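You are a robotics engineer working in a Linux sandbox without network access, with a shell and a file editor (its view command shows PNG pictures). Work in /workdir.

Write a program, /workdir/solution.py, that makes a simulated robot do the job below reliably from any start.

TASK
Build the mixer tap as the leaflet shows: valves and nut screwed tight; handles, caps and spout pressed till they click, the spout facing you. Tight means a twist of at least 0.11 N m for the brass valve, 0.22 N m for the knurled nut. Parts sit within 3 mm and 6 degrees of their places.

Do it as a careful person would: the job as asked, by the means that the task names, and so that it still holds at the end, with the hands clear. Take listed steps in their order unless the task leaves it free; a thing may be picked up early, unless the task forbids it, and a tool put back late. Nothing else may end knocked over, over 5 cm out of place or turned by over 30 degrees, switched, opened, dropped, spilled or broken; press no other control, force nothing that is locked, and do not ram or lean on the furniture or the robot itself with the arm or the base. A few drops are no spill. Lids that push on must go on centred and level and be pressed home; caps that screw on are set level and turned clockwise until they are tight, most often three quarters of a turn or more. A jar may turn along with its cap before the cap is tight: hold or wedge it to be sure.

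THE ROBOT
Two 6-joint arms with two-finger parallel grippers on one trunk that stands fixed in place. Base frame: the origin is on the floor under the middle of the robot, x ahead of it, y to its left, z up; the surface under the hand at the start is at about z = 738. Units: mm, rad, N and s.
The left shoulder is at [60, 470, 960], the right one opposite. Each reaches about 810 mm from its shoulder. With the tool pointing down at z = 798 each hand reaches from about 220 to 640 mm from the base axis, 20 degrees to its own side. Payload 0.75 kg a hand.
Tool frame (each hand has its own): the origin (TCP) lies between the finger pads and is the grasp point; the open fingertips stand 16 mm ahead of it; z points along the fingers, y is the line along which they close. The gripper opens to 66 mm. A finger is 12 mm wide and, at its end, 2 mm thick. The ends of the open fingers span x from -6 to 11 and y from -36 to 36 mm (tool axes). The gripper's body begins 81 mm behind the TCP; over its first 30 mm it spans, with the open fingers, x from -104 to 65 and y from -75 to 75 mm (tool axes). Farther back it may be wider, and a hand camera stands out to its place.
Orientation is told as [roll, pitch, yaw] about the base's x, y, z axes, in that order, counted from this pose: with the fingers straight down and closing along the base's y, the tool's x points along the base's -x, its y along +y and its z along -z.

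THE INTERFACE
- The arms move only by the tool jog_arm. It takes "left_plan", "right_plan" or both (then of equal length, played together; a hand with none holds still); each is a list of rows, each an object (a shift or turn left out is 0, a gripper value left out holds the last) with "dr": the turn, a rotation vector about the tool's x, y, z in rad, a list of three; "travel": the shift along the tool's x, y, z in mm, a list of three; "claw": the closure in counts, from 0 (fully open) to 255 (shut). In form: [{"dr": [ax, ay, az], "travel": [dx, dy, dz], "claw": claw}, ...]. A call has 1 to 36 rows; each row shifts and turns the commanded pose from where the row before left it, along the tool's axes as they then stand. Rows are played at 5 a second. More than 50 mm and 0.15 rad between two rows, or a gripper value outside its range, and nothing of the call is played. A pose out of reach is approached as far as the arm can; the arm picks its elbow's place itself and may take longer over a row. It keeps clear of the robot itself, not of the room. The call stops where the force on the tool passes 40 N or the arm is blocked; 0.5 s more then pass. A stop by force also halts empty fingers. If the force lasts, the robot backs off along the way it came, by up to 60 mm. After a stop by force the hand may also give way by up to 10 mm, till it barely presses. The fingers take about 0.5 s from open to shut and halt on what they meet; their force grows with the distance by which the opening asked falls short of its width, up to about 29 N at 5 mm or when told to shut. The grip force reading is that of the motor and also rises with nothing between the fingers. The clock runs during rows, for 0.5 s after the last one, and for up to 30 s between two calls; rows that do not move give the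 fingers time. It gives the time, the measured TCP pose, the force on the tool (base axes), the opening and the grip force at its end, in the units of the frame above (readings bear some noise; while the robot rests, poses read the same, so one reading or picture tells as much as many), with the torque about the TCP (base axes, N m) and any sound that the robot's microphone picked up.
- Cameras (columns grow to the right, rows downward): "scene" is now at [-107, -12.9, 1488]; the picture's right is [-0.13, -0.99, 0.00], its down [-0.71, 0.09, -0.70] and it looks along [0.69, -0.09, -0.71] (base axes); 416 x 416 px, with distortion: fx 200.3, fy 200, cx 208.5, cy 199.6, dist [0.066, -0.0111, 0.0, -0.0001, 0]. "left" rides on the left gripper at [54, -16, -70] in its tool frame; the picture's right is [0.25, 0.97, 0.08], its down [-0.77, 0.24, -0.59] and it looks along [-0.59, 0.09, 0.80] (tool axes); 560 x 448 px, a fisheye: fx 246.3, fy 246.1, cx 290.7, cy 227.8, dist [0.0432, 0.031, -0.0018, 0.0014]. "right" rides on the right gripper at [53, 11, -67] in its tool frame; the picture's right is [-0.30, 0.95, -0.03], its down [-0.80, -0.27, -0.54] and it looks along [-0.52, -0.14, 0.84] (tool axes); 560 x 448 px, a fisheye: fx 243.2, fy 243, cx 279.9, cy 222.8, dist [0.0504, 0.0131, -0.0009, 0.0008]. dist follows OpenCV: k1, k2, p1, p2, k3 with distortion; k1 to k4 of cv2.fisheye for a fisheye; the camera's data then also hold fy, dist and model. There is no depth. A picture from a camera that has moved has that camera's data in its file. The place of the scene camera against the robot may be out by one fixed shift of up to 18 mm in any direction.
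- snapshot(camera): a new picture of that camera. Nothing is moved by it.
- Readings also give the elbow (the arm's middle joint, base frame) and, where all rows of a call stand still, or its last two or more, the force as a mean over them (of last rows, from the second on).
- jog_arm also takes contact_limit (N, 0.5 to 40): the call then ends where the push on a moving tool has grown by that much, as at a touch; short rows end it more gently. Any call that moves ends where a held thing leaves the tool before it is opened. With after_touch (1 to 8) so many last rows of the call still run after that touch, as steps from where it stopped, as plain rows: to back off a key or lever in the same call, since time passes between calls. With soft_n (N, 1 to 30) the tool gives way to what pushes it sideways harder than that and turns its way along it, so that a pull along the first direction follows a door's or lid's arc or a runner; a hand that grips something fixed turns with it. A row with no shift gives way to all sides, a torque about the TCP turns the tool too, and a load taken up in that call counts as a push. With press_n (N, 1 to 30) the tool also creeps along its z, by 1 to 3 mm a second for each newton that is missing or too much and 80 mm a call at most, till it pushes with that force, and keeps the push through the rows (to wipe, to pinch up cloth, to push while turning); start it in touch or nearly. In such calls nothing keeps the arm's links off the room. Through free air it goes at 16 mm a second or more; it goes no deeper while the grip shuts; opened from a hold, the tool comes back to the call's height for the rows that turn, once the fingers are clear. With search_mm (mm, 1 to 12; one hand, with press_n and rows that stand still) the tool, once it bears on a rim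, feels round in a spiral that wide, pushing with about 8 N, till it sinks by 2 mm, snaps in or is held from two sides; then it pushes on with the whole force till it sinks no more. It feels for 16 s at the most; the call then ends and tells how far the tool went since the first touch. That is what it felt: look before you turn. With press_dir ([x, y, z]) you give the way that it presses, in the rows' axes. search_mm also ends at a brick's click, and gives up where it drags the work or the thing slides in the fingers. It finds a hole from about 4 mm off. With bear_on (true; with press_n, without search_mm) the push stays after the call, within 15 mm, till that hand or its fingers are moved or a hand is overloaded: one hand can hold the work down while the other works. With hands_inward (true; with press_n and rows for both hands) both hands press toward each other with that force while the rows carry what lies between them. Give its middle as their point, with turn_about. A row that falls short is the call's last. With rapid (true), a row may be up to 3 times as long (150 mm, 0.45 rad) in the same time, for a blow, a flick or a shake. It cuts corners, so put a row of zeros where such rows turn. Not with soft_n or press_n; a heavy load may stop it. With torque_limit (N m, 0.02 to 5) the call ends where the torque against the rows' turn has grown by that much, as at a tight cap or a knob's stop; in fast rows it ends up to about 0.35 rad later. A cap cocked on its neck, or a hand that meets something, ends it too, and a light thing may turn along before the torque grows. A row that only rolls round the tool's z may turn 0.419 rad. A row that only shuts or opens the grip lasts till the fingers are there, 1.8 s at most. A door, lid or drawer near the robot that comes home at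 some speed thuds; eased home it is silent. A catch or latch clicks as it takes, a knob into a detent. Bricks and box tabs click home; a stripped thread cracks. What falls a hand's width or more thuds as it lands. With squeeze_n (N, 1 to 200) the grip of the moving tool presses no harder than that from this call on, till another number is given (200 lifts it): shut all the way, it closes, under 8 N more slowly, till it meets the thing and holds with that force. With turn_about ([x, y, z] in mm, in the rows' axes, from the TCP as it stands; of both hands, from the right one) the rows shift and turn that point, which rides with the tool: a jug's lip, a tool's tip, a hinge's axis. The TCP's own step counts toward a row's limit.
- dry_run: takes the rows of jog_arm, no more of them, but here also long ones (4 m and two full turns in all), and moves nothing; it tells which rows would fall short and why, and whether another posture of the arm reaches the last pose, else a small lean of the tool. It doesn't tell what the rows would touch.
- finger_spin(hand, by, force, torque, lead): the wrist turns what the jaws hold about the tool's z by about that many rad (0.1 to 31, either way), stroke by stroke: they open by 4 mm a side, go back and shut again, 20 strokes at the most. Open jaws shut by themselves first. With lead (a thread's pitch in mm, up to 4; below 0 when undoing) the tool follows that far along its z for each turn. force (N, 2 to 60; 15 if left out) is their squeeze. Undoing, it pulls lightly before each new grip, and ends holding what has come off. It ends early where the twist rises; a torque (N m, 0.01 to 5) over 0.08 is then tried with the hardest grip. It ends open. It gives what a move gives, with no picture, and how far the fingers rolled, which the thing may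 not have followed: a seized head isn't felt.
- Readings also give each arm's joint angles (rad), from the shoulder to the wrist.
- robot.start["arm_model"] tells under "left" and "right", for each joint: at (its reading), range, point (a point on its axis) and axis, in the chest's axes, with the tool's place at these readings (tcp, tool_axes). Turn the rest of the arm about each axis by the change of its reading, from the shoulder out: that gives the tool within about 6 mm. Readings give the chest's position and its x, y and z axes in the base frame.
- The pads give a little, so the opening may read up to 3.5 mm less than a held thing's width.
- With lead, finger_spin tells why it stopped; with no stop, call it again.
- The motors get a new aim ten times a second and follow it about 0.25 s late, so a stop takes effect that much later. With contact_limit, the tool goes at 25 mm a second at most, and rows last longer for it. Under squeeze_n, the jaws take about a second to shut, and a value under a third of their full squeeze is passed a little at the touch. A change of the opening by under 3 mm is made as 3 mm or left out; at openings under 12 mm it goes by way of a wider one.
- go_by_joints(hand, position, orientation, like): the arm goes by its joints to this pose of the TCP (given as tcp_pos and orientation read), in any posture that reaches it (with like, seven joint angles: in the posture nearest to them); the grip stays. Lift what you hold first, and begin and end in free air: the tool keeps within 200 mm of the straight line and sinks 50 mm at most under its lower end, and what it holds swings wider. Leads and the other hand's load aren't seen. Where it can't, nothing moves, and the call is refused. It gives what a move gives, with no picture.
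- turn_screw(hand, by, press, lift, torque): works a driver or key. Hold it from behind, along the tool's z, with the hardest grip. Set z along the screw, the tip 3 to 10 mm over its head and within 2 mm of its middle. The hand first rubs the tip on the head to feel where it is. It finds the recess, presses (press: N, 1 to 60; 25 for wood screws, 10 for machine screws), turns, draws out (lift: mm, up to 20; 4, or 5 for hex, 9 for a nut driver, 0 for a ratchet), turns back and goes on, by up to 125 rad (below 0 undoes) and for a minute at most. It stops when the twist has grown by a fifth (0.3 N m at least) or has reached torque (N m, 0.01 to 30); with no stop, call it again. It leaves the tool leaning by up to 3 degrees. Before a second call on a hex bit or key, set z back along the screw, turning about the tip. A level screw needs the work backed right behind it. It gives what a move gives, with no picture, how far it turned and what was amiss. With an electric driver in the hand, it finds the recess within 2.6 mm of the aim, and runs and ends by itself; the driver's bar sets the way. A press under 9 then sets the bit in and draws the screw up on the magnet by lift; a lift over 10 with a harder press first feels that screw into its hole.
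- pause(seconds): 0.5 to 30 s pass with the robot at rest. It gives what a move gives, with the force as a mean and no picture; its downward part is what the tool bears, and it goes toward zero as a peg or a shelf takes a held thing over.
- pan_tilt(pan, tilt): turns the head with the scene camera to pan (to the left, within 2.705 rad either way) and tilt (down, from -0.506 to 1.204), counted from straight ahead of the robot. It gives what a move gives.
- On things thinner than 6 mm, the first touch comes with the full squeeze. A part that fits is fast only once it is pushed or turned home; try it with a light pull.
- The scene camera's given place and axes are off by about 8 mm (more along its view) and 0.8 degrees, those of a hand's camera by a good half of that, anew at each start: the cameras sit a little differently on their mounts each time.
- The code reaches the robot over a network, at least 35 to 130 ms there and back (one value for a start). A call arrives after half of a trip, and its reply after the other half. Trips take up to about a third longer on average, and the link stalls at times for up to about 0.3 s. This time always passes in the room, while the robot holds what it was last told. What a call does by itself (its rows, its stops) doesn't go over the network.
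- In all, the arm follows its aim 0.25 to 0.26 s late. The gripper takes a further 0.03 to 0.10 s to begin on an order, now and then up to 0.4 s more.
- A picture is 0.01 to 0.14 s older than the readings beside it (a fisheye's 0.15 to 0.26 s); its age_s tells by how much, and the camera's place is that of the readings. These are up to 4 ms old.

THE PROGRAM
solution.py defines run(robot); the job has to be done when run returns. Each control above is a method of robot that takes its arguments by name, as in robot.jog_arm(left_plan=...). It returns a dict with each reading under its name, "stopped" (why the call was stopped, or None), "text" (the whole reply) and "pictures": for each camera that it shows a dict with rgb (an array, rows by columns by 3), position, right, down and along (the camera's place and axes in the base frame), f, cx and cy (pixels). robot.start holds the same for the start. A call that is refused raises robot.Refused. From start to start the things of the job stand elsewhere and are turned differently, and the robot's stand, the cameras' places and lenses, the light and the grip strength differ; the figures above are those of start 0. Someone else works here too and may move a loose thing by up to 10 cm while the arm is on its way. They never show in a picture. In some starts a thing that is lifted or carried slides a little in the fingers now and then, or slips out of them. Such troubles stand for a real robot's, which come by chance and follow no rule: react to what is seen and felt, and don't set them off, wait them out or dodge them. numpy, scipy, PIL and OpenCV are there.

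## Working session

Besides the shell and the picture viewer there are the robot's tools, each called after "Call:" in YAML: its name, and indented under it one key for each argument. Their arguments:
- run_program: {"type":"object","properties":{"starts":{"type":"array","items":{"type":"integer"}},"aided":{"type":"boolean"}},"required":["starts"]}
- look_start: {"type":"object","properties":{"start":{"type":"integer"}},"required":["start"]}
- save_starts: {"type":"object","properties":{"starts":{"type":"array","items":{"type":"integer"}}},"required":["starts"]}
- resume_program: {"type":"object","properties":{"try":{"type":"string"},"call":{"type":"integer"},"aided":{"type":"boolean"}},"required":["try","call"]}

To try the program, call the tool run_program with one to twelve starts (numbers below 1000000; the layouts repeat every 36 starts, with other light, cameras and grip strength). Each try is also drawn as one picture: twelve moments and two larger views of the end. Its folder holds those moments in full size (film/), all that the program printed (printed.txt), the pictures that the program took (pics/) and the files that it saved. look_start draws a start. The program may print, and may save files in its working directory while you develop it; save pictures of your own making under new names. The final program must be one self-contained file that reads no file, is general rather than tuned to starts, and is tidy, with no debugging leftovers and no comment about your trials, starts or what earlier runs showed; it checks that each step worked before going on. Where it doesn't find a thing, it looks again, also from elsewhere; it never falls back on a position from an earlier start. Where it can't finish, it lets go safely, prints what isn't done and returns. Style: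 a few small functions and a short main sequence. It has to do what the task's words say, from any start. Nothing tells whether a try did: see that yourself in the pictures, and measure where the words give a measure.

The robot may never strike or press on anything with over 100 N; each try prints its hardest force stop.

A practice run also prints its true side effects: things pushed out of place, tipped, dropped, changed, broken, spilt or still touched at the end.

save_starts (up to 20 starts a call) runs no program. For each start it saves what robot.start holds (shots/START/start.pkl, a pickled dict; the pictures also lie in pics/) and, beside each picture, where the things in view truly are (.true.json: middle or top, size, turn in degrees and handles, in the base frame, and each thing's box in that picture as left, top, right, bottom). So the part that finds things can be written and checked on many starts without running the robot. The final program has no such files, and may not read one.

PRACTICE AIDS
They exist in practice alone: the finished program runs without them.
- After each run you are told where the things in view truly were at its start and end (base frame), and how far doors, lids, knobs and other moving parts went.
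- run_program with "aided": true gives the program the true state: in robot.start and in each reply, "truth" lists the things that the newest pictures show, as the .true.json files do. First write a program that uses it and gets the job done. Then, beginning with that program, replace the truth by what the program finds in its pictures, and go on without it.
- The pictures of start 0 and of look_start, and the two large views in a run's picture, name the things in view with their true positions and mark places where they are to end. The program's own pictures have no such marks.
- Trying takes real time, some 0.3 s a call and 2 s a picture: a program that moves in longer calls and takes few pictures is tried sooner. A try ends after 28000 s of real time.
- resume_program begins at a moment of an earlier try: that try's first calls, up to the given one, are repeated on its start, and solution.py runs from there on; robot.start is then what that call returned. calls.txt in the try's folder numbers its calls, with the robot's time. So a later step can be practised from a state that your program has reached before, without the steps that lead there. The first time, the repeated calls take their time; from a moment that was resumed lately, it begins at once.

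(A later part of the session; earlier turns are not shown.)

```bash
cd /workdir && sed -n 1660,2001p solution.py; ls runs | tail -5
```

```text
    rise, pried = 0, 0
    arm.move(at(0, 0, 7) @ start, push=-12)
    for leg in legs + [legs[-1][-1:]] * 2:
        if arm.stopped or abs(pried) > 0.25 or (rise > 12 and abs(arm.twist) > 0.3):
            break
        arm.follow(arm.inverse(at(0, 0, min(rise + 8, 14)) @ leg @ rz(pried + arm.twist / 16)), push=-12)
        rise, pried = (arm.tool - start)[2, 3], np.copysign(arm.width - width, arm.twist) / 20
    arm.move(at(0, 0, -rise) @ arm.tool, 2, push=-6 * (not arm.stopped))
    world.shifted(world.board, arm.tool @ rz(-pried) @ inv(grip))
    let_go(world, [arm])


def face_front(world):
    """Turn the body till its labels face the robot, and bring it to where both hands can work on it."""
    for _ in range(10):
        angle = wrap(-pi / 2 - yaw_of(world.body) + yaw_of(world.board) - yaw_of(world.berth))
        bring_near(world, to_lift=abs(angle) > 0.14)
        if abs(angle) <= 0.14:
            return
        frames, in_way = plan_turn(world, np.clip(angle, -2.4, 2.4))
        if in_way:
            set_aside(world, in_way[0], frames[-1], join(world.shape("body", frame) for frame in frames[::2]))
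        else:
            carry_body(world, frames)
    raise Failed("the body does not come round")


def put_back(world):
    """Slide the board back to where it lay."""
    for _ in range(3):
        if norm((world.board - world.berth)[:2, 3]) < 20:
            return
        slide_board(world, world.berth)
    raise Failed("the board does not go back")


# ---------------------------------------------------------------- building the tap

def seats_of(world, kind, x):
    """The poses on the body in which a part may be set down."""
    return [world.at(x, 0, KINDS[kind].rest) @ rz(i * pi / 12) for i in range(4 if kind == "valve" else 1)]


def fetch(world, kind, colour, x):
    """Take a part so that it can go on its seat; if need be, lay it down elsewhere first."""
    for _ in range(4):
        parts = [arm.held for arm in world.arms if arm.held] or world.loose(kind, colour)
        uncover(world, parts)
        seats = [world.body @ seat for seat in seats_of(world, kind, x)]
        carry = min((best_carry(world, part, beginnings(world, part), seats) for part in parts),
                    key=lambda carry: min(carry.cost, 99) + norm((carry.part.frame - seats[0])[:2, 3]) / 50)
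        if carry.cost < np.inf:
            seat = inv(world.body) @ carry.frame
            pick(world, carry)
            return carry.arm, seat
        put_down(world, best_relay(world, carry.part, seats))
    raise Failed(f"the {kind} can't be brought to its seat")


def lift_off(arm):
    """Lift the held part off the tap, unless a light pull shows that its seat has caught it."""
    start = arm.tool
    arm.move(at(0, 0, 16) @ start, 4, push=0)
    free = (arm.tool - start)[2, 3] > 3.5
    arm.move(at(0, 0, 30 * free) @ start, 4, push=0)
    return free


def insert(world, arm, seat):
    """Set the held part into its seat with a light touch, trying round it where it meets the rim."""
    kind = KINDS[arm.held.kind]
    depth, off = (kind.entry - kind.rest) * world.scale, (0, 0)

    def goal(height):
        return at(*off, height) @ world.body @ seat @ inv(arm.hold)

    world.travel(arm, goal(depth + 35))
    if arm.held.kind == "spout":
        stand_by(world, world.other(arm))
    world.ear.clicked, heights = False, []
    for attempt in range(12):
        off = around(1, 0.7 * np.sqrt(attempt), phase=2.4 * attempt)[0, :2]
        watch(world, arm, lambda: arm.run_in(goal(depth + 16), goal(depth + 7)))
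        arm.settle(goal(depth + 16), goal(depth + 6), 0.9)
        heights.append(lower(arm, goal, depth, 0))
        deep_enough = max(2, depth / 2) + min(3, 0.6 * attempt)
        if heights[-1] < min(deep_enough, min(heights) + 1) or world.ear.clicked or not lift_off(arm):
            return
    raise Failed(f"the {arm.held.kind} does not go in")


def swivel(world, arm, seat):
    """Turn the held part in its seat to point the right way; False if it already does, or is fast."""
    foot = at(*(arm.tool @ arm.hold)[:3, 3])
    angle = yaw_of(world.body @ seat @ inv(arm.tool @ arm.hold))
    if world.ear.clicked or abs(angle) < 0.022:
        return False
    arm.move(at(0, 0, 1) @ foot @ rz(angle) @ inv(foot) @ arm.tool, 4, push=0)
    return True


def square_up(world, arm, seat):
    """Look and swivel by turns, where the held part has to point a certain way."""
    for _ in range(3 if KINDS[arm.held.kind].sides <= 4 and not world.ear.clicked else 0):
        watch(world, arm)
        if not swivel(world, arm, seat):
            return


def push_home(arm, most):
    """Push down harder and harder, till it clicks or has sunk that far."""
    start = arm.tool
    for push in range(5, 33, 3):
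        sunk = (start - arm.tool)[2, 3]
        if arm.ear.clicked or arm.stopped or sunk > most or arm.force[2] > 36:
            return
        arm.move(at(0, 0, -sunk) @ start, push=push)


def inspect(world, arm, part):
    """Look at a part on the tap, at the spout or in doubt from more sides; tells the height of its foot."""
    views, seat = [], part.seat
    for yaw in (None, -1, 1):
        tool = yaw and viewpoint(world, arm, apply(world.body @ seat, (0, 0, KINDS[part.kind].height)), 50, yaw)
        if tool is not None:
            world.travel(arm, tool)
        views.append(world.look(arm))
        if part.kind == "spout" and len(views) < 3:
            continue
        part.frame = world.body @ seat
        if refit(world, part, views, (0.03, 0.03, 0.08, 0.7, 0.7, 3)) > 0.33 and seat_of(world, part) is not None:
            part.seat = seat_of(world, part)
            part.frame = world.body @ part.seat
            return part.seat[2, 3] / world.scale
    part.seat = None
    raise Failed(f"the {part.kind} is not in its seat")


def arm_over(world, part):
    return min(world.arms, key=lambda arm: norm(part.frame[:3, 3] - arm.shoulder))


def screw(world, part):
    """Turn a part clockwise, stroke by stroke, until it is tight."""
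    kind, arm = KINDS[part.kind], arm_over(world, part)
    height, width = kind.grips[0]
    width *= np.cos(pi / kind.sides)
    grips = [pinching(world.at(0, 0, height), i * pi / 3) @ at(PINCH[0], 0, 0) for i in range(6)]
    grip = min(grips, key=lambda grip: abs((arm.inverse(part.frame @ grip) - arm.bias)[5] + 2.35))

    def goal(rise):
        return at(0, 0, rise) @ world.body @ part.seat @ grip

    arm.open()
    world.travel(arm, goal(50))
    world.look(arm)
    arm.run_in(goal(35), goal(20))
    world.look(arm)
    loose = None
    for _ in range(12):
        arm.settle(goal(10), goal(0), 1)
        arm.shut()
        if not -4.5 < arm.width - width * world.scale < 3.5:
            raise Failed(f"the fingers missed the {part.kind}")
        arm.move(arm.tool, push=3)
        first = arm.angles[5]
        arm.roll(0.3, 0.1, torque_limit=0.12)
        loose = np.clip(arm.twist, 0, 0.2) if loose is None else loose
        if not arm.stopped:
            arm.roll(2.55 - arm.aim[5], 0.145, torque_limit=0.12)
        for _ in range(10 if arm.stopped else 0):
            if arm.twist < loose + kind.twist:
                arm.roll(0.035, 0.1)
        part.fast = arm.twist > loose + kind.twist
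        turned = arm.angles[5] - first
        sunk = min(1.8 * turned / (2 * pi), part.seat[2, 3] - kind.level * world.scale)
        part.seat = at(0, 0, -sunk) @ part.seat @ rz(-turned)
        arm.open()
        if part.fast:
            break
        back = (arm.angles[5] + 2.9) // (pi / 3) * pi / 3
        arm.relax()
        arm.roll(-back, 0.4)
        grip = grip @ rz(-back)
    arm.move(at(0, 0, 45) @ arm.tool)
    arm.anchor()
    return arm


def press(world, part):
    """Press on a part's top with the fingertips."""
    kind, arm = KINDS[part.kind], arm_over(world, part)
    grips = np.array([world.at(0, 0, kind.height) @ rz(i * pi / 6) @ ry(lean) @ DOWN @ at(-3.5, 0, -16)
                      for i in range(12) for lean in (0, 0.15)])
    grip = grips[strain(arm, part.frame @ grips).argmin()]

    def goal(height):
        return at(0, 0, height) @ part.frame @ grip

    arm.open(kind.press_width * world.scale)
    world.travel(arm, goal(35))
    world.look(arm)
    arm.settle(goal(16), goal(5), 0.9)
    world.ear.clicked = False
    arm.run_in(goal(16), goal(-1), push=0)
    push_home(arm, part.seat[2, 3] - kind.level * world.scale + 3)
    sunk = np.clip((goal(0) - arm.tool)[2, 3], 0, part.seat[2, 3] - kind.level * world.scale)
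    part.seat, part.fast = at(0, 0, -sunk) @ part.seat, world.ear.clicked or not kind.clicks
    arm.relax()
    arm.move(at(0, 0, 35) @ arm.tool)
    arm.anchor()
    arm.open()
    return arm


def press_collar(world, spout):
    """Take the spout just over its collar, so that the fingers can't slide down, and press it home."""
    seat = seats_of(world, "spout", 0)[0]
    spout.seat = seat @ rz(yaw_of(spout.seat))
    spout.frame = world.body @ spout.seat
    carries = pickups(world, spout, spout.frame, grips_of(world, spout, [(42, 18.2)]))
    if not carries:
        raise Failed("the spout's collar is out of reach")
    carry = min(carries, key=lambda carry: carry.cost)
    arm = carry.arm
    take_hold(world, arm, lambda: spout.frame @ carry.grip, carry.width + 14)
    arm.shut()
    arm.held, arm.hold = spout, inv(arm.tool) @ spout.frame
    for _ in range(2):
        swivel(world, arm, seat)
    push_home(arm, 6)
    release(world, arm)
    spout.fast = world.ear.clicked


def fasten(world, part):
    """Screw or press a part home where its kind needs that. A click proves it, or else its height."""
    kind = KINDS[part.kind]
    if part.kind == "spout":
        press_collar(world, part)
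    elif kind.clicks:
        press(world, part)
    elif kind.twist or kind.press_width:
        arm = screw(world, part) if kind.twist else press(world, part)
        part.fast &= inspect(world, arm, part) < kind.level + 3.5
    else:
        part.fast = True


def mount(world, name, colour, x):
    """One step of the leaflet: put the part on, make it fast and check it."""
    kind = KINDS[name]
    part = next((part for part in world.parts
                 if part.kind == name and part.seat is not None and abs(part.seat[0, 3] - x) < 20), None)
    if part and kind.clicks and not part.fast:
        part.seat = part = None
    if part is None:
        arm, seat = fetch(world, name, colour, x)
        part = arm.held
        insert(world, arm, seat)
        if kind.clicks:
            square_up(world, arm, seat)
            push_home(arm, 4.5)
            arm.relax()
            square_up(world, arm, seat)
        part.seat, part.fast = seat, kind.clicks and world.ear.clicked
        release(world, arm)
        if not part.fast:
            inspect(world, arm, part)
    if not part.fast:
        fasten(world, part)
    if not part.fast:
        raise Failed(f"the {name} is not home")


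def back_off(world):
    """Free both hands of whatever they touch, keeping only a part that is truly held."""
    for arm in world.arms:
        arm.relax()
        arm.held, arm.busy = arm.held if arm.width > 3 else None, False
        if arm.from_home > 60:
            if not arm.held:
                arm.open(arm.width + 12)
            arm.move(at(0, 0, 40) @ arm.tool if arm.held else arm.tool @ at(0, 0, -40), push=0)
        arm.anchor()


def unload(world, *but):
    """Lay down what the hands hold, but for the named kinds."""
    for arm in world.arms:
        if arm.held and arm.held.kind not in but:
            set_aside(world, arm.held, world.body, Shape())


def tried(world, job, *details):
    """Whether a job worked."""
    try:
        job(world, *details)
    except (Failed, ValueError, world.robot.Refused) as trouble:
        print(f"Trouble: {trouble}.")
        return False
    return True


def persist(world, job, *details):
    """Do a job; where it fails, free the hands, look round afresh and try again. Tells whether it got done."""
    for attempt in range(1, 8):
        if tried(world, job, *details):
            return True
        tried(world, back_off)
        if not tried(world, unload, "spout"):
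            tried(world, back_off)
        tried(world, look_round, attempt)
    return False


def prepare(world):
    """Find everything, and note where the board lies."""
    for arm in world.arms:
        calibrate(arm)
    for attempt in range(4):
        if tried(world, look_round, attempt) and len(world.parts) == len(STEPS):
            world.berth = world.board
            return
        back_off(world)
    raise Failed("not all parts are in sight")


def run(robot):
    world, left = World(robot), list(STEPS)
    if tried(world, prepare):
        if not persist(world, face_front):
            print("Not done: the body does not face the robot.")
        while left and persist(world, mount, *left[0]):
            left.pop(0)
        if not persist(world, unload):
            print("Not done: a hand still holds a part.")
        if not persist(world, put_back):
            print("Not done: the board is not back in its place.")
    tried(world, World.park)
    if left:
        print("Not mounted:", ", ".join(name for name, _, _ in left))
045_start155
045_start156
045_start157
045_start159
045_start162
```

Call:
run_program:
  starts: [164,166,168,169,170,171,175,177]

```text
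start 164: the program ran to its end; ended at 2520 s after 1167 calls; force stops 1, the hardest at 40 N; side effects: none; picture: runs/046_start164/film.png
truly, at the start (base frame, mm): tap body middle [440.0, -63.0, 794.0], turned -83.0 degrees; trim ring middle [331.0, 120.0, 765.0], turned -87.0 degrees; valve cover middle [528.0, 76.0, 766.0], turned 97.0 degrees; trim ring middle [353.0, -245.0, 765.0], turned -87.0 degrees; valve cover middle [397.0, -311.0, 766.0], turned 175.0 degrees; nylon bush middle [377.0, 168.0, 766.0], turned 138.0 degrees; brass valve middle [302.0, -3.0, 763.0], turned 16.0 degrees; cross handle middle [332.0, 275.0, 765.0], turned 163.0 degrees; red cap middle [326.0, 197.0, 767.0], turned -87.0 degrees; brass valve middle [294.0, -90.0, 763.0], turned -49.0 degrees; cross handle middle [550.0, -102.0, 765.0], turned -93.0 degrees; blue cap middle [357.0, -322.0, 767.0], turned -87.0 degrees; knurled nut middle [485.0, 341.0, 759.0], turned 75.0 degrees; curved spout middle [423.0, -391.0, 843.0], turned -87.0 degrees; tap parts board middle [433.0, -57.0, 761.0], turned -87.0 degrees
truly, at the end (base frame, mm): tap body middle [437.0, -62.0, 794.0], turned -83.0 degrees; trim ring middle [427.0, 14.0, 806.0], turned -91.0 degrees; valve cover middle [427.0, 14.0, 824.0], turned 91.0 degrees; trim ring middle [447.0, -138.0, 806.0], turned -96.0 degrees; valve cover middle [446.0, -138.0, 824.0], turned 116.0 degrees; cross handle middle [427.0, 15.0, 850.0], turned -171.0 degrees; red cap middle [427.0, 15.0, 865.0], turned -146.0 degrees; cross handle middle [447.0, -138.0, 850.0], turned -82.0 degrees; blue cap middle [447.0, -138.0, 865.0], turned -162.0 degrees; knurled nut middle [437.0, -62.0, 834.0], turned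 35.0 degrees; curved spout middle [392.0, -66.0, 909.0], turned -84.0 degrees; blue tray middle [485.0, 702.0, 760.0], turned -70.0 degrees
Trouble: the valve is not in its seat.
Trouble: the valve is not where it was.
Trouble: the arm was stopped (stopped in row 6 (right hand): the held thing left the tool; the commanded pose is now the measured one).
Trouble: the spout can't be taken where it lies.
Trouble: no spout is in sight.

start 166: the program ran to its end; ended at 1744 s after 859 calls; force stops 1, the hardest at 46 N; side effects: none; picture: runs/046_start166/film.png
truly, at the start (base frame, mm): tap body middle [442.0, -102.0, 799.0], turned -175.0 degrees; trim ring middle [328.0, 82.0, 769.0], turned -95.0 degrees; valve cover middle [490.0, -462.0, 770.0], turned -23.0 degrees; trim ring middle [295.0, -294.0, 769.0], turned -95.0 degrees; valve cover middle [369.0, 268.0, 770.0], turned -169.0 degrees; nylon bush middle [546.0, 131.0, 770.0], turned -84.0 degrees; brass valve middle [285.0, 40.0, 767.0], turned 4.0 degrees; cross handle middle [462.0, 183.0, 769.0], turned 115.0 degrees; red cap middle [335.0, 162.0, 771.0], turned -95.0 degrees; brass valve middle [282.0, -49.0, 767.0], turned -10.0 degrees; cross handle middle [385.0, -209.0, 769.0], turned 161.0 degrees; blue cap middle [288.0, -373.0, 771.0], turned -95.0 degrees; knurled nut middle [412.0, 35.0, 768.0], turned 33.0 degrees; curved spout middle [345.0, -453.0, 850.0], turned -95.0 degrees; tap parts board middle [406.0, -114.0, 765.0], turned -95.0 degrees
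truly, at the end (base frame, mm): tap body middle [407.0, -138.0, 799.0], turned -91.0 degrees; trim ring middle [409.0, -58.0, 811.0], turned -120.0 degrees; valve cover middle [408.0, -58.0, 830.0], turned 9.0 degrees; trim ring middle [406.0, -217.0, 811.0], turned -91.0 degrees; valve cover middle [405.0, -217.0, 830.0], turned 133.0 degrees; cross handle middle [405.0, -218.0, 857.0], turned 87.0 degrees; red cap middle [408.0, -59.0, 872.0], turned -156.0 degrees; cross handle middle [408.0, -59.0, 857.0], turned -180.0 degrees; blue cap middle [405.0, -218.0, 872.0], turned -121.0 degrees; knurled nut middle [407.0, -138.0, 840.0], turned 138.0 degrees; curved spout middle [360.0, -137.0, 918.0], turned -92.0 degrees; blue tray middle [564.0, 631.0, 764.0], turned -98.0 degrees

start 168: the program ran to its end; ended at 1676 s after 775 calls; force stops 0; side effects: none; picture: runs/046_start168/film.png
truly, at the start (base frame, mm): tap body middle [448.0, 24.0, 787.0], turned -170.0 degrees; trim ring middle [381.0, 115.0, 759.0], turned -94.0 degrees; valve cover middle [573.0, 270.0, 761.0], turned 5.0 degrees; trim ring middle [354.0, -236.0, 759.0], turned -94.0 degrees; valve cover middle [561.0, -213.0, 761.0], turned -14.0 degrees; nylon bush middle [537.0, 174.0, 761.0], turned 85.0 degrees; brass valve middle [537.0, -118.0, 758.0], turned -129.0 degrees; cross handle middle [422.0, 266.0, 759.0], turned 62.0 degrees; red cap middle [387.0, 189.0, 761.0], turned -94.0 degrees; brass valve middle [491.0, -183.0, 758.0], turned -131.0 degrees; cross handle middle [510.0, -326.0, 759.0], turned -139.0 degrees; blue cap middle [349.0, -310.0, 761.0], turned -94.0 degrees; knurled nut middle [460.0, -116.0, 759.0], turned 178.0 degrees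; curved spout middle [402.0, -383.0, 834.0], turned -94.0 degrees; tap parts board middle [455.0, -67.0, 756.0], turned -94.0 degrees
truly, at the end (base frame, mm): tap body middle [393.0, -42.0, 787.0], turned -91.0 degrees; trim ring middle [396.0, 32.0, 799.0], turned -115.0 degrees; valve cover middle [395.0, 33.0, 816.0], turned -30.0 degrees; trim ring middle [392.0, -115.0, 799.0], turned -93.0 degrees; valve cover middle [392.0, -115.0, 816.0], turned 0.0 degrees; cross handle middle [395.0, 32.0, 841.0], turned 0.0 degrees; red cap middle [395.0, 32.0, 855.0], turned -114.0 degrees; cross handle middle [391.0, -116.0, 841.0], turned 0.0 degrees; blue cap middle [391.0, -116.0, 855.0], turned 6.0 degrees; knurled nut middle [393.0, -42.0, 825.0], turned -102.0 degrees; curved spout middle [350.0, -39.0, 898.0], turned -93.0 degrees

start 169: the program ran to its end; ended at 2828 s after 1313 calls; force stops 0; side effects: tap pipe on the floor; picture: runs/046_start169/film.png
truly, at the start (base frame, mm): tap body middle [393.0, -7.0, 786.0], turned -83.0 degrees; trim ring middle [349.0, 163.0, 756.0], turned 130.0 degrees; valve cover middle [535.0, 326.0, 757.0], turned -127.0 degrees; trim ring middle [321.0, -210.0, 756.0], turned -93.0 degrees; valve cover middle [476.0, -188.0, 757.0], turned 169.0 degrees; nylon bush middle [476.0, 394.0, 746.0], turned 31.0 degrees; brass valve middle [300.0, 162.0, 754.0], turned 160.0 degrees; cross handle middle [482.0, 226.0, 756.0], turned 163.0 degrees; red cap middle [348.0, 246.0, 758.0], turned -93.0 degrees; brass valve middle [555.0, -196.0, 755.0], turned -78.0 degrees; cross handle middle [541.0, -289.0, 756.0], turned -142.0 degrees; blue cap middle [316.0, -289.0, 758.0], turned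 -93.0 degrees; knurled nut middle [508.0, 33.0, 756.0], turned -36.0 degrees; curved spout middle [375.0, -367.0, 837.0], turned -93.0 degrees; tap parts board middle [426.0, -27.0, 753.0], turned -93.0 degrees
truly, at the end (base frame, mm): tap body middle [390.0, 3.0, 786.0], turned -83.0 degrees; trim ring middle [380.0, 81.0, 799.0], turned 124.0 degrees; valve cover middle [380.0, 82.0, 817.0], turned -161.0 degrees; trim ring middle [400.0, -75.0, 799.0], turned -96.0 degrees; valve cover middle [400.0, -74.0, 817.0], turned 174.0 degrees; cross handle middle [379.0, 82.0, 844.0], turned -173.0 degrees; cross handle middle [400.0, -75.0, 844.0], turned -173.0 degrees; blue cap middle [400.0, -75.0, 859.0], turned 101.0 degrees; knurled nut middle [390.0, 3.0, 827.0], turned 9.0 degrees
Trouble: the cover is not where it was.
Trouble: the spout is not in its seat.
Trouble: the spout can't be taken where it lies.
Trouble: the spout can't be taken where it lies.
Trouble: the spout can't be taken where it lies.
Trouble: the spout can't be taken where it lies.
Trouble: the spout can't be taken where it lies.
Trouble: the spout can't be taken where it lies.
Not mounted: spout

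start 170: the program ran to its end; ended at 1519 s after 766 calls; force stops 1, the hardest at 49 N; side effects: none; picture: runs/046_start170/film.png
truly, at the start (base frame, mm): tap body middle [446.0, -45.0, 799.0], turned -99.0 degrees; trim ring middle [355.0, 148.0, 771.0], turned -86.0 degrees; valve cover middle [553.0, 230.0, 773.0], turned -158.0 degrees; trim ring middle [333.0, -216.0, 771.0], turned -93.0 degrees; valve cover middle [542.0, -32.0, 773.0], turned 112.0 degrees; nylon bush middle [488.0, 316.0, 773.0], turned 109.0 degrees; brass valve middle [478.0, 113.0, 770.0], turned -77.0 degrees; cross handle middle [413.0, 363.0, 760.0], turned 61.0 degrees; red cap middle [355.0, 217.0, 773.0], turned -93.0 degrees; brass valve middle [319.0, -51.0, 770.0], turned 173.0 degrees; cross handle middle [458.0, -284.0, 771.0], turned 70.0 degrees; blue cap middle [329.0, -292.0, 773.0], turned -93.0 degrees; knurled nut middle [508.0, 176.0, 771.0], turned -41.0 degrees; curved spout middle [386.0, -366.0, 848.0], turned -93.0 degrees; tap parts board middle [432.0, -42.0, 768.0], turned -93.0 degrees; tap leaflet middle [735.0, -67.0, 881.0], turned -102.0 degrees
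truly, at the end (base frame, mm): tap body middle [452.0, -60.0, 799.0], turned -88.0 degrees; trim ring middle [450.0, 15.0, 812.0], turned -96.0 degrees; valve cover middle [455.0, -135.0, 829.0], turned -126.0 degrees; valve cover middle [450.0, 15.0, 829.0], turned 129.0 degrees; cross handle middle [449.0, 15.0, 855.0], turned 0.0 degrees; red cap middle [449.0, 15.0, 869.0], turned -104.0 degrees; cross handle middle [455.0, -136.0, 855.0], turned 91.0 degrees; knurled nut middle [452.0, -60.0, 839.0], turned 126.0 degrees; curved spout middle [408.0, -62.0, 913.0], turned -88.0 degrees

start 171: the program ran to its end; ended at 1720 s after 845 calls; force stops 0; side effects: none; picture: runs/046_start171/film.png
truly, at the start (base frame, mm): tap body middle [456.0, -66.0, 784.0], turned -106.0 degrees; trim ring middle [345.0, 98.0, 755.0], turned -87.0 degrees; valve cover middle [475.0, 115.0, 757.0], turned -78.0 degrees; trim ring middle [365.0, -261.0, 755.0], turned -87.0 degrees; valve cover middle [343.0, -24.0, 757.0], turned -52.0 degrees; nylon bush middle [307.0, 272.0, 757.0], turned 70.0 degrees; brass valve middle [573.0, 16.0, 754.0], turned 7.0 degrees; cross handle middle [393.0, 312.0, 745.0], turned 129.0 degrees; red cap middle [341.0, 173.0, 758.0], turned -87.0 degrees; brass valve middle [582.0, -95.0, 754.0], turned -149.0 degrees; cross handle middle [535.0, -292.0, 755.0], turned -170.0 degrees; blue cap middle [369.0, -336.0, 758.0], turned -87.0 degrees; knurled nut middle [478.0, 340.0, 744.0], turned -139.0 degrees; curved spout middle [433.0, -404.0, 832.0], turned -87.0 degrees; tap parts board middle [444.0, -76.0, 752.0], turned -87.0 degrees
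truly, at the end (base frame, mm): tap body middle [472.0, -74.0, 784.0], turned -90.0 degrees; trim ring middle [472.0, 2.0, 796.0], turned -104.0 degrees; valve cover middle [473.0, -150.0, 813.0], turned -94.0 degrees; trim ring middle [472.0, -150.0, 796.0], turned -75.0 degrees; valve cover middle [472.0, 2.0, 813.0], turned -58.0 degrees; cross handle middle [471.0, 1.0, 839.0], turned 90.0 degrees; red cap middle [471.0, 1.0, 854.0], turned -106.0 degrees; cross handle middle [472.0, -150.0, 839.0], turned -91.0 degrees; blue cap middle [472.0, -150.0, 854.0], turned -124.0 degrees; knurled nut middle [472.0, -74.0, 823.0], turned 35.0 degrees; curved spout middle [427.0, -75.0, 897.0], turned -89.0 degrees; blue tray middle [464.0, 685.0, 752.0], turned -90.0 degrees

start 175: the program ran to its end; ended at 1962 s after 945 calls; force stops 1, the hardest at 43 N; side effects: none; picture: runs/046_start175/film.png
truly, at the start (base frame, mm): tap body middle [469.0, -109.0, 794.0], turned 166.0 degrees; trim ring middle [401.0, 73.0, 767.0], turned -92.0 degrees; valve cover middle [589.0, 20.0, 768.0], turned 157.0 degrees; trim ring middle [386.0, -278.0, 767.0], turned -92.0 degrees; valve cover middle [591.0, -247.0, 768.0], turned -1.0 degrees; nylon bush middle [405.0, 203.0, 768.0], turned 158.0 degrees; brass valve middle [367.0, 17.0, 765.0], turned 46.0 degrees; cross handle middle [587.0, 182.0, 767.0], turned -54.0 degrees; red cap middle [404.0, 147.0, 769.0], turned -92.0 degrees; brass valve middle [467.0, -375.0, 765.0], turned -43.0 degrees; cross handle middle [593.0, -431.0, 767.0], turned 161.0 degrees; blue cap middle [383.0, -352.0, 769.0], turned -92.0 degrees; knurled nut middle [538.0, 311.0, 755.0], turned -145.0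 degrees; curved spout middle [440.0, -424.0, 842.0], turned -92.0 degrees; tap parts board middle [481.0, -106.0, 763.0], turned -92.0 degrees
truly, at the end (base frame, mm): tap body middle [462.0, -107.0, 794.0], turned -90.0 degrees; trim ring middle [462.0, -33.0, 806.0], turned -101.0 degrees; valve cover middle [462.0, -33.0, 823.0], turned 138.0 degrees; valve cover middle [462.0, -180.0, 823.0], turned 7.0 degrees; cross handle middle [462.0, -33.0, 848.0], turned -88.0 degrees; red cap middle [462.0, -33.0, 863.0], turned -106.0 degrees; cross handle middle [461.0, -181.0, 848.0], turned 178.0 degrees; knurled nut middle [462.0, -107.0, 833.0], turned 170.0 degrees; curved spout middle [418.0, -104.0, 905.0], turned -94.0 degrees
Trouble: the valve is not where it was.

start 177: the program ran to its end; ended at 1942 s after 913 calls; force stops 1, the hardest at 50 N; side effects: none; picture: runs/046_start177/film.png
truly, at the start (base frame, mm): tap body middle [513.0, 75.0, 785.0], turned 5.0 degrees; trim ring middle [361.0, 288.0, 755.0], turned -85.0 degrees; valve cover middle [557.0, 182.0, 757.0], turned 157.0 degrees; trim ring middle [396.0, -83.0, 755.0], turned -85.0 degrees; valve cover middle [385.0, 414.0, 757.0], turned -52.0 degrees; nylon bush middle [481.0, 366.0, 757.0], turned -4.0 degrees; brass valve middle [592.0, 230.0, 754.0], turned 44.0 degrees; cross handle middle [485.0, 480.0, 755.0], turned -142.0 degrees; red cap middle [353.0, 366.0, 758.0], turned -85.0 degrees; brass valve middle [448.0, -160.0, 754.0], turned -30.0 degrees; cross handle middle [634.0, -221.0, 755.0], turned 126.0 degrees; blue cap middle [404.0, -161.0, 758.0], turned -85.0 degrees; knurled nut middle [349.0, -35.0, 755.0], turned -81.0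 degrees; curved spout middle [474.0, -228.0, 835.0], turned -84.0 degrees; tap parts board middle [471.0, 111.0, 752.0], turned -85.0 degrees
truly, at the end (base frame, mm): tap body middle [464.0, 123.0, 785.0], turned -88.0 degrees; trim ring middle [461.0, 201.0, 798.0], turned -78.0 degrees; valve cover middle [461.0, 201.0, 816.0], turned 167.0 degrees; trim ring middle [467.0, 44.0, 798.0], turned -60.0 degrees; valve cover middle [466.0, 44.0, 816.0], turned -88.0 degrees; cross handle middle [460.0, 201.0, 842.0], turned -176.0 degrees; cross handle middle [467.0, 45.0, 842.0], turned 93.0 degrees; knurled nut middle [464.0, 123.0, 826.0], turned -176.0 degrees; curved spout middle [417.0, 123.0, 902.0], turned -89.0 degrees
```

View /workdir/runs/046_start169/film.png

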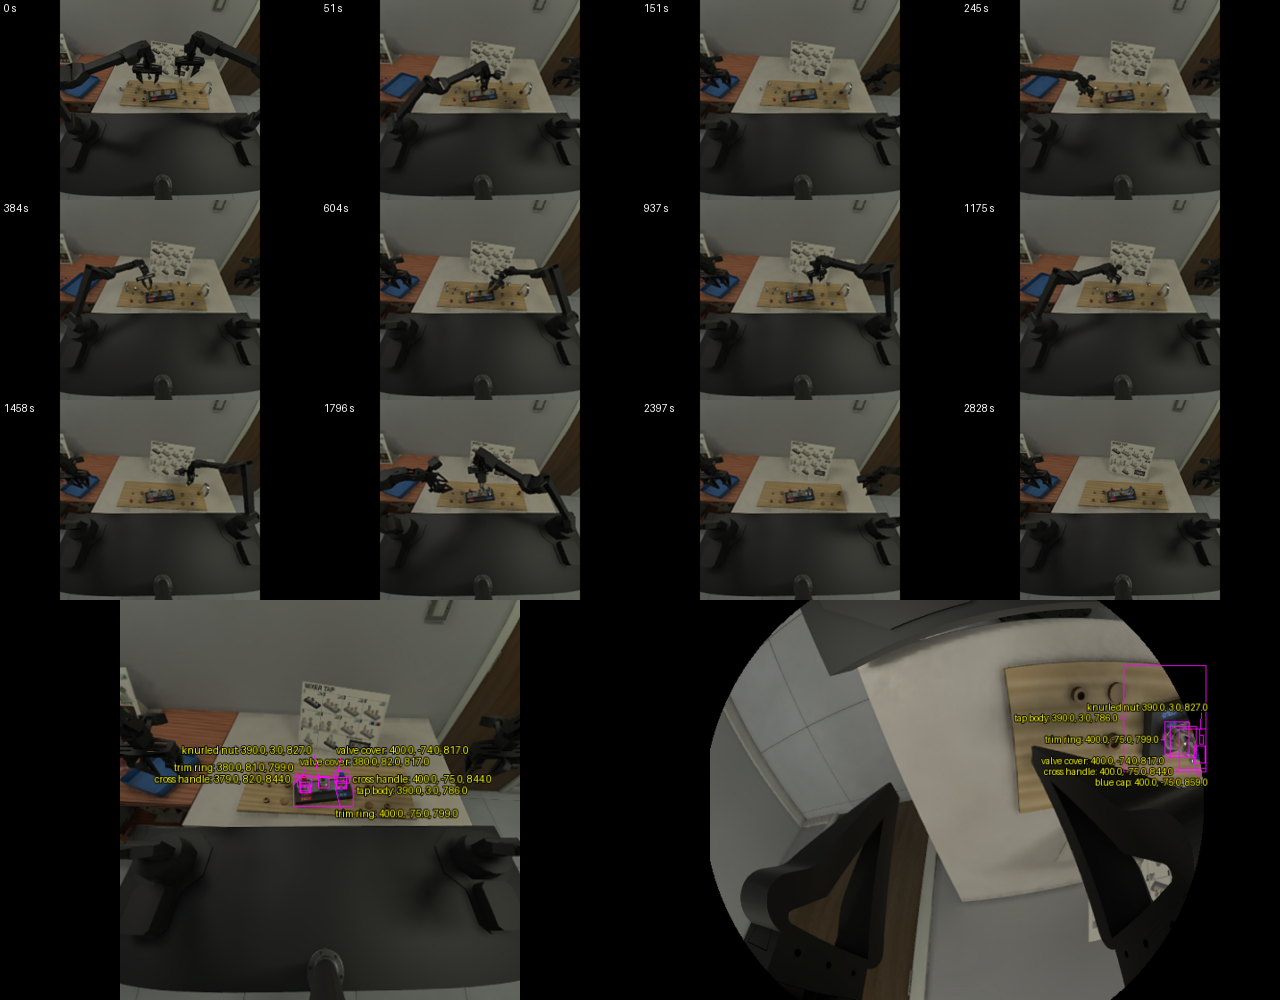

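```bash
cd /workdir && ls runs/046_start169 runs/046_start169/film; ls runs/046_start169/pics | wc -l; sed -n 1,5p runs/046_start169/calls.txt | cut -c1-300; cat dev/replay.py | head -80; cat dev/lg.sh
```

```text
runs/046_start169:
calls.txt
film
film.png
pics
printed.txt
solution.py

runs/046_start169/film:
00_0s.png
01_51s.png
02_151s.png
03_245s.png
04_384s.png
05_604s.png
06_937s.png
07_1175s.png
08_1458s.png
09_1796s.png
10_2397s.png
11_2828s.png
708
1 0.8 s go_by_joints
2 4.3 s jog_arm
3 5.9 s jog_arm
4 6.0 s snapshot
5 7.3 s jog_arm
"""replay the first survey of a run without logging: python replay.py run start"""
from det import *
import tap
run,k=sys.argv[1],sys.argv[1].split('start')[1]
def load(f):
    p=json.load(open(f[:-3]+'json'));p['rgb']=cv2.imread(f)[...,::-1].copy();return p
F=sorted(glob.glob(f'{run}/pics/*.png'),key=lambda f:int(f.split('/')[-1].split('_')[0]));F=[f for f in F if '/000_' not in f]
class R:
    start=pickle.load(open(f'/workdir/shots/{k}/start.pkl','rb'));Refused=KeyError
    def snapshot(s,camera):
        f=F.pop(0);assert camera in f,(camera,f);p=load(f)
        for a in w.arms:
            if a.side==camera: a.angles=a.inverse(View(p).frame@inv(a.nominal))
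        return {'pictures':{camera:p}}
w=World(R())
for a in w.arms: a.nominal=a.mount
Arm.jog=lambda *a,**k:None;Arm.anchor=lambda a:None;Arm.open=lambda a,x=66:setattr(a,'width',x);Arm.follow=lambda a,path,push=None:setattr(a,'angles',path[-1]-a.bias)
fp=tap.find_parts
def find(w,V):
    r=w.robot;w.robot=None
    for a in w.arms: a.robot=None
    pickle.dump((0,w,[(v.lens,v.frame,v.cover) for v in V],None,None),open('/workdir/tmp/replay.pkl','wb'))
    M={id(p):m for m,p in fp(w,V)};print(w.state[12:],[f'{show(w,p)} {M.get(id(p),0):.2f}' for p in w.parts]);sys.exit()
tap.find_parts=find
prepare(w)
#!/bin/sh
# lg run from to
awk -v a=$2 -v b=$3 '{n=substr($1,2)+0; if(n>=a&&n<=b) print}' /workdir/runs/$1/out.txt | sed 's/   */ /g' | cut -c1-${4:-170}
```

```bash
cd /workdir && awk '$2>1640 && $2<1900' runs/046_start169/calls.txt | awk '{printf "%s:%s:%s ", $1,$2,substr($4,1,4); for(i=5;i<=NF;i++) printf "%s ", $i} END{print ""}'; ls runs/046_start169/pics | grep png | tr '\n' ' ' | cut -c1-6000; cat runs/046_start169/pics/150_*.json
```

```text
763:1642.7:jog_ 764:1645.6:jog_ 765:1648.5:jog_ 766:1651.3:jog_ 767:1654.5:jog_ 768:1656.2:jog_ 769:1657.6:jog_ 770:1659.7:jog_ 771:1661.9:jog_ 772:1662.0:snap 773:1665.1:jog_ 774:1665.3:snap 775:1668.3:jog_ 776:1671.2:jog_ 777:1674.0:jog_ 778:1677.3:jog_ 779:1678.7:jog_ 780:1680.2:jog_ 781:1681.4:jog_ 782:1682.3:jog_ 783:1683.1:jog_ 784:1684.3:jog_ 785:1686.4:jog_ 786:1691.8:jog_ 787:1699.9:jog_ 788:1701.7:jog_ 789:1701.8:snap 790:1706.2:jog_ 791:1709.2:jog_ 792:1712.3:jog_ 793:1712.5:snap 794:1715.8:jog_ 795:1718.2:jog_ 796:1721.4:jog_ 797:1722.9:jog_ 798:1725.3:jog_ 799:1731.4:jog_ 800:1732.8:jog_ 801:1735.6:jog_ 802:1735.8:snap 803:1736.0:snap 804:1741.4:jog_ 805:1741.5:snap 806:1741.8:snap 807:1746.4:jog_ 808:1749.4:jog_ 809:1752.3:jog_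 810:1755.1:jog_ 811:1758.4:jog_ 812:1760.2:jog_ 813:1761.9:jog_ 814:1764.0:jog_ 815:1766.0:jog_ 816:1766.2:snap 817:1766.4:snap 818:1770.6:jog_ 819:1770.8:snap 820:1771.1:snap 821:1776.0:jog_ 822:1779.0:jog_ 823:1782.3:jog_ 824:1785.1:jog_ 825:1788.4:jog_ 826:1790.2:jog_ 827:1791.9:jog_ 828:1793.9:jog_ 829:1796.0:jog_ 830:1796.2:snap 831:1796.5:snap 832:1801.0:jog_ 833:1801.1:snap 834:1801.4:snap 835:1806.2:jog_ 836:1809.2:jog_ 837:1812.5:jog_ 838:1815.7:jog_ 839:1819.4:jog_ 840:1822.6:jog_ 841:1825.5:jog_ 842:1827.7:jog_ 843:1827.8:snap 844:1828.2:snap 845:1836.3:jog_ 846:1836.4:snap 847:1836.7:snap 848:1839.0:jog_ 849:1840.3:jog_ 850:1841.5:jog_ 851:1842.7:jog_ 852:1843.6:jog_ 853:1843.7:snap 854:1844.0:snap 855:1845.9:jog_ 856:1847.1:jog_ 857:1850.4:jog_ 858:1850.7:snap 859:1854.1:jog_ 860:1862.2:jog_ 861:1866.6:jog_ 862:1866.8:snap 863:1872.8:jog_ 864:1872.9:snap 865:1874.2:jog_ 866:1875.0:go_b 867:1875.9:jog_ 868:1877.1:jog_ 869:1879.2:jog_ 870:1880.0:go_b 871:1884.4:jog_ 872:1888.1:jog_ 873:1888.2:snap 874:1896.1:jog_ 875:1896.2:snap 876:1898.5:jog_ 877:1898.6:snap 
000_left.png 000_right.png 000_scene.png 005_left.png 007_left.png 009_left.png 014_right.png 016_right.png 018_right.png 019_scene.png 022_left.png 024_left.png 027_left.png 029_left.png 032_left.png 034_left.png 037_left.png 039_left.png 042_left.png 044_left.png 047_left.png 049_left.png 052_left.png 056_right.png 058_right.png 061_right.png 063_right.png 066_right.png 068_right.png 071_right.png 074_right.png 076_right.png 079_right.png 081_right.png 084_right.png 086_right.png 091_left.png 094_left.png 1000_left.png 1002_left.png 1004_left.png 1006_left.png 1008_left.png 1010_left.png 1012_left.png 1014_left.png 1016_left.png 1018_left.png 1020_left.png 1023_right.png 1025_right.png 1027_right.png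 1029_right.png 102_left.png 1031_right.png 1033_right.png 1035_right.png 1037_right.png 1039_right.png 1041_right.png 1043_right.png 1045_right.png 1047_right.png 1057_left.png 1059_left.png 1061_left.png 1063_left.png 1065_left.png 1067_left.png 1069_left.png 1071_left.png 1073_left.png 1075_left.png 1077_left.png 1079_left.png 1081_left.png 1084_right.png 1086_right.png 1088_right.png 1090_right.png 1092_right.png 1094_right.png 1096_right.png 1098_right.png 1100_right.png 1102_right.png 1104_right.png 1106_right.png 1108_right.png 1118_left.png 1120_left.png 1122_left.png 1124_left.png 1126_left.png 1128_left.png 1130_left.png 1132_left.png 1134_left.png 1136_left.png 1138_left.png 113_left.png 1140_left.png 1142_left.png 1145_right.png 1147_right.png 1149_right.png 1151_right.png 1153_right.png 1155_right.png 1157_right.png 1159_right.png 1161_right.png 1163_right.png 1165_right.png 1167_right.png 1169_right.png 1179_left.png 1181_left.png 1183_left.png 1185_left.png 1187_left.png 1189_left.png 1191_left.png 1193_left.png 1195_left.png 1197_left.png 1199_left.png 119_right.png 1201_left.png 1203_left.png 1206_right.png 1208_right.png 1210_right.png 1212_right.png 1214_right.png 1216_right.png 1218_right.png 1220_right.png 1222_right.png 1224_right.png 1226_right.png 1228_right.png 1230_right.png 1240_left.png 1242_left.png 1244_left.png 1246_left.png 1248_left.png 1250_left.png 1252_left.png 1254_left.png 1256_left.png 1258_left.png 1260_left.png 1262_left.png 1264_left.png 1267_right.png 1269_right.png 1271_right.png 1273_right.png 1275_right.png 1277_right.png 1279_right.png 1281_right.png 1283_right.png 1285_right.png 1287_right.png 1289_right.png 1291_right.png 1301_left.png 1303_left.png 1305_left.png 1307_left.png 1309_left.png 1311_left.png 1313_left.png 1315_left.png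 1317_left.png 1319_left.png 1321_left.png 1323_left.png 1325_left.png 1328_right.png 1330_right.png 1332_right.png 1334_right.png 1336_right.png 1338_right.png 1340_right.png 1342_right.png 1344_right.png 1346_right.png 1348_right.png 1350_right.png 1352_right.png 1356_left.png 1361_right.png 1379_left.png 1380_right.png 138_left.png 139_right.png 144_left.png 146_left.png 153_left.png 155_left.png 167_left.png 172_right.png 174_right.png 182_right.png 184_right.png 199_right.png 203_left.png 206_left.png 216_left.png 218_left.png 229_left.png 231_left.png 245_left.png 249_left.png 252_left.png 300_left.png 305_right.png 307_right.png 316_right.png 319_right.png 328_right.png 330_right.png 342_right.png 346_right.png 348_right.png 422_right.png 426_left.png 428_left.png 434_left.png 436_left.png 452_left.png 456_right.png 466_left.png 468_left.png 470_left.png 472_left.png 474_left.png 476_left.png 478_left.png 480_left.png 482_left.png 484_left.png 486_left.png 488_left.png 490_left.png 494_right.png 496_right.png 498_right.png 500_right.png 502_right.png 504_right.png 506_right.png 508_right.png 510_right.png 512_right.png 514_right.png 516_right.png 518_right.png 522_right.png 524_right.png 532_right.png 534_right.png 549_right.png 553_left.png 555_left.png 563_left.png 565_left.png 582_left.png 585_left.png 604_left.png 607_left.png 610_left.png 620_left.png 622_left.png 636_left.png 640_left.png 642_left.png 702_left.png 706_left.png 710_left.png 719_left.png 721_left.png 730_left.png 739_right.png 743_right.png 749_right.png 751_right.png 761_right.png 773_left.png 775_left.png 784_left.png 786_left.png 802_right.png 805_right.png 819_right.png 821_right.png 831_right.png 833_right.png 848_right.png 853_right.png 862_left.png 863_right.png 865_left.png 866_right.png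 876_left.png 877_right.png 879_left.png 880_right.png 891_left.png 892_right.png 894_left.png 895_right.png 904_left.png 905_right.png 907_left.png 908_right.png 914_left.png 915_right.png 919_right.png 923_right.png 925_right.png 934_left.png 937_left.png 939_left.png 941_left.png 943_left.png 945_left.png 947_left.png 949_left.png 951_left.png 953_left.png 955_left.png 957_left.png 959_left.png 962_right.png 964_right.png 966_right.png 968_right.png 970_right.png 972_right.png 974_right.png 976_right.png 978_right.png 980_right.png 982_right.png 984_right.png 986_right.png 996_left.png 998_left.png cat: 'runs/046_start169/pics/150_*.json': No such file or directory
```

```bash
cd /workdir && cat > dev/mont.py <<'E'
import sys,cv2,numpy as np,glob
run,out=sys.argv[1],sys.argv[2];ims=[]
for n in sys.argv[3:]:
    f=glob.glob(f'/workdir/runs/{run}/pics/{int(n):03d}_*.png')[0];im=cv2.imread(f);im=cv2.resize(im,(560,448))
    im=(255*(im/255.)**0.65).astype('u1');cv2.putText(im,f.split('/')[-1],(5,20),0,0.6,(0,255,255),2);ims.append(im)
c=3
while len(ims)%c: ims.append(0*ims[0])
cv2.imwrite(out,np.vstack([np.hstack(ims[i:i+c]) for i in range(0,len(ims),c)]))
E
python dev/mont.py 046_start169 tmp/m1.png 862 863 865 876 879 891 904 905 907; python dev/mont.py 046_start169 tmp/m2.png 908 914 915 919 923 925
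```

```text
(no output)
```

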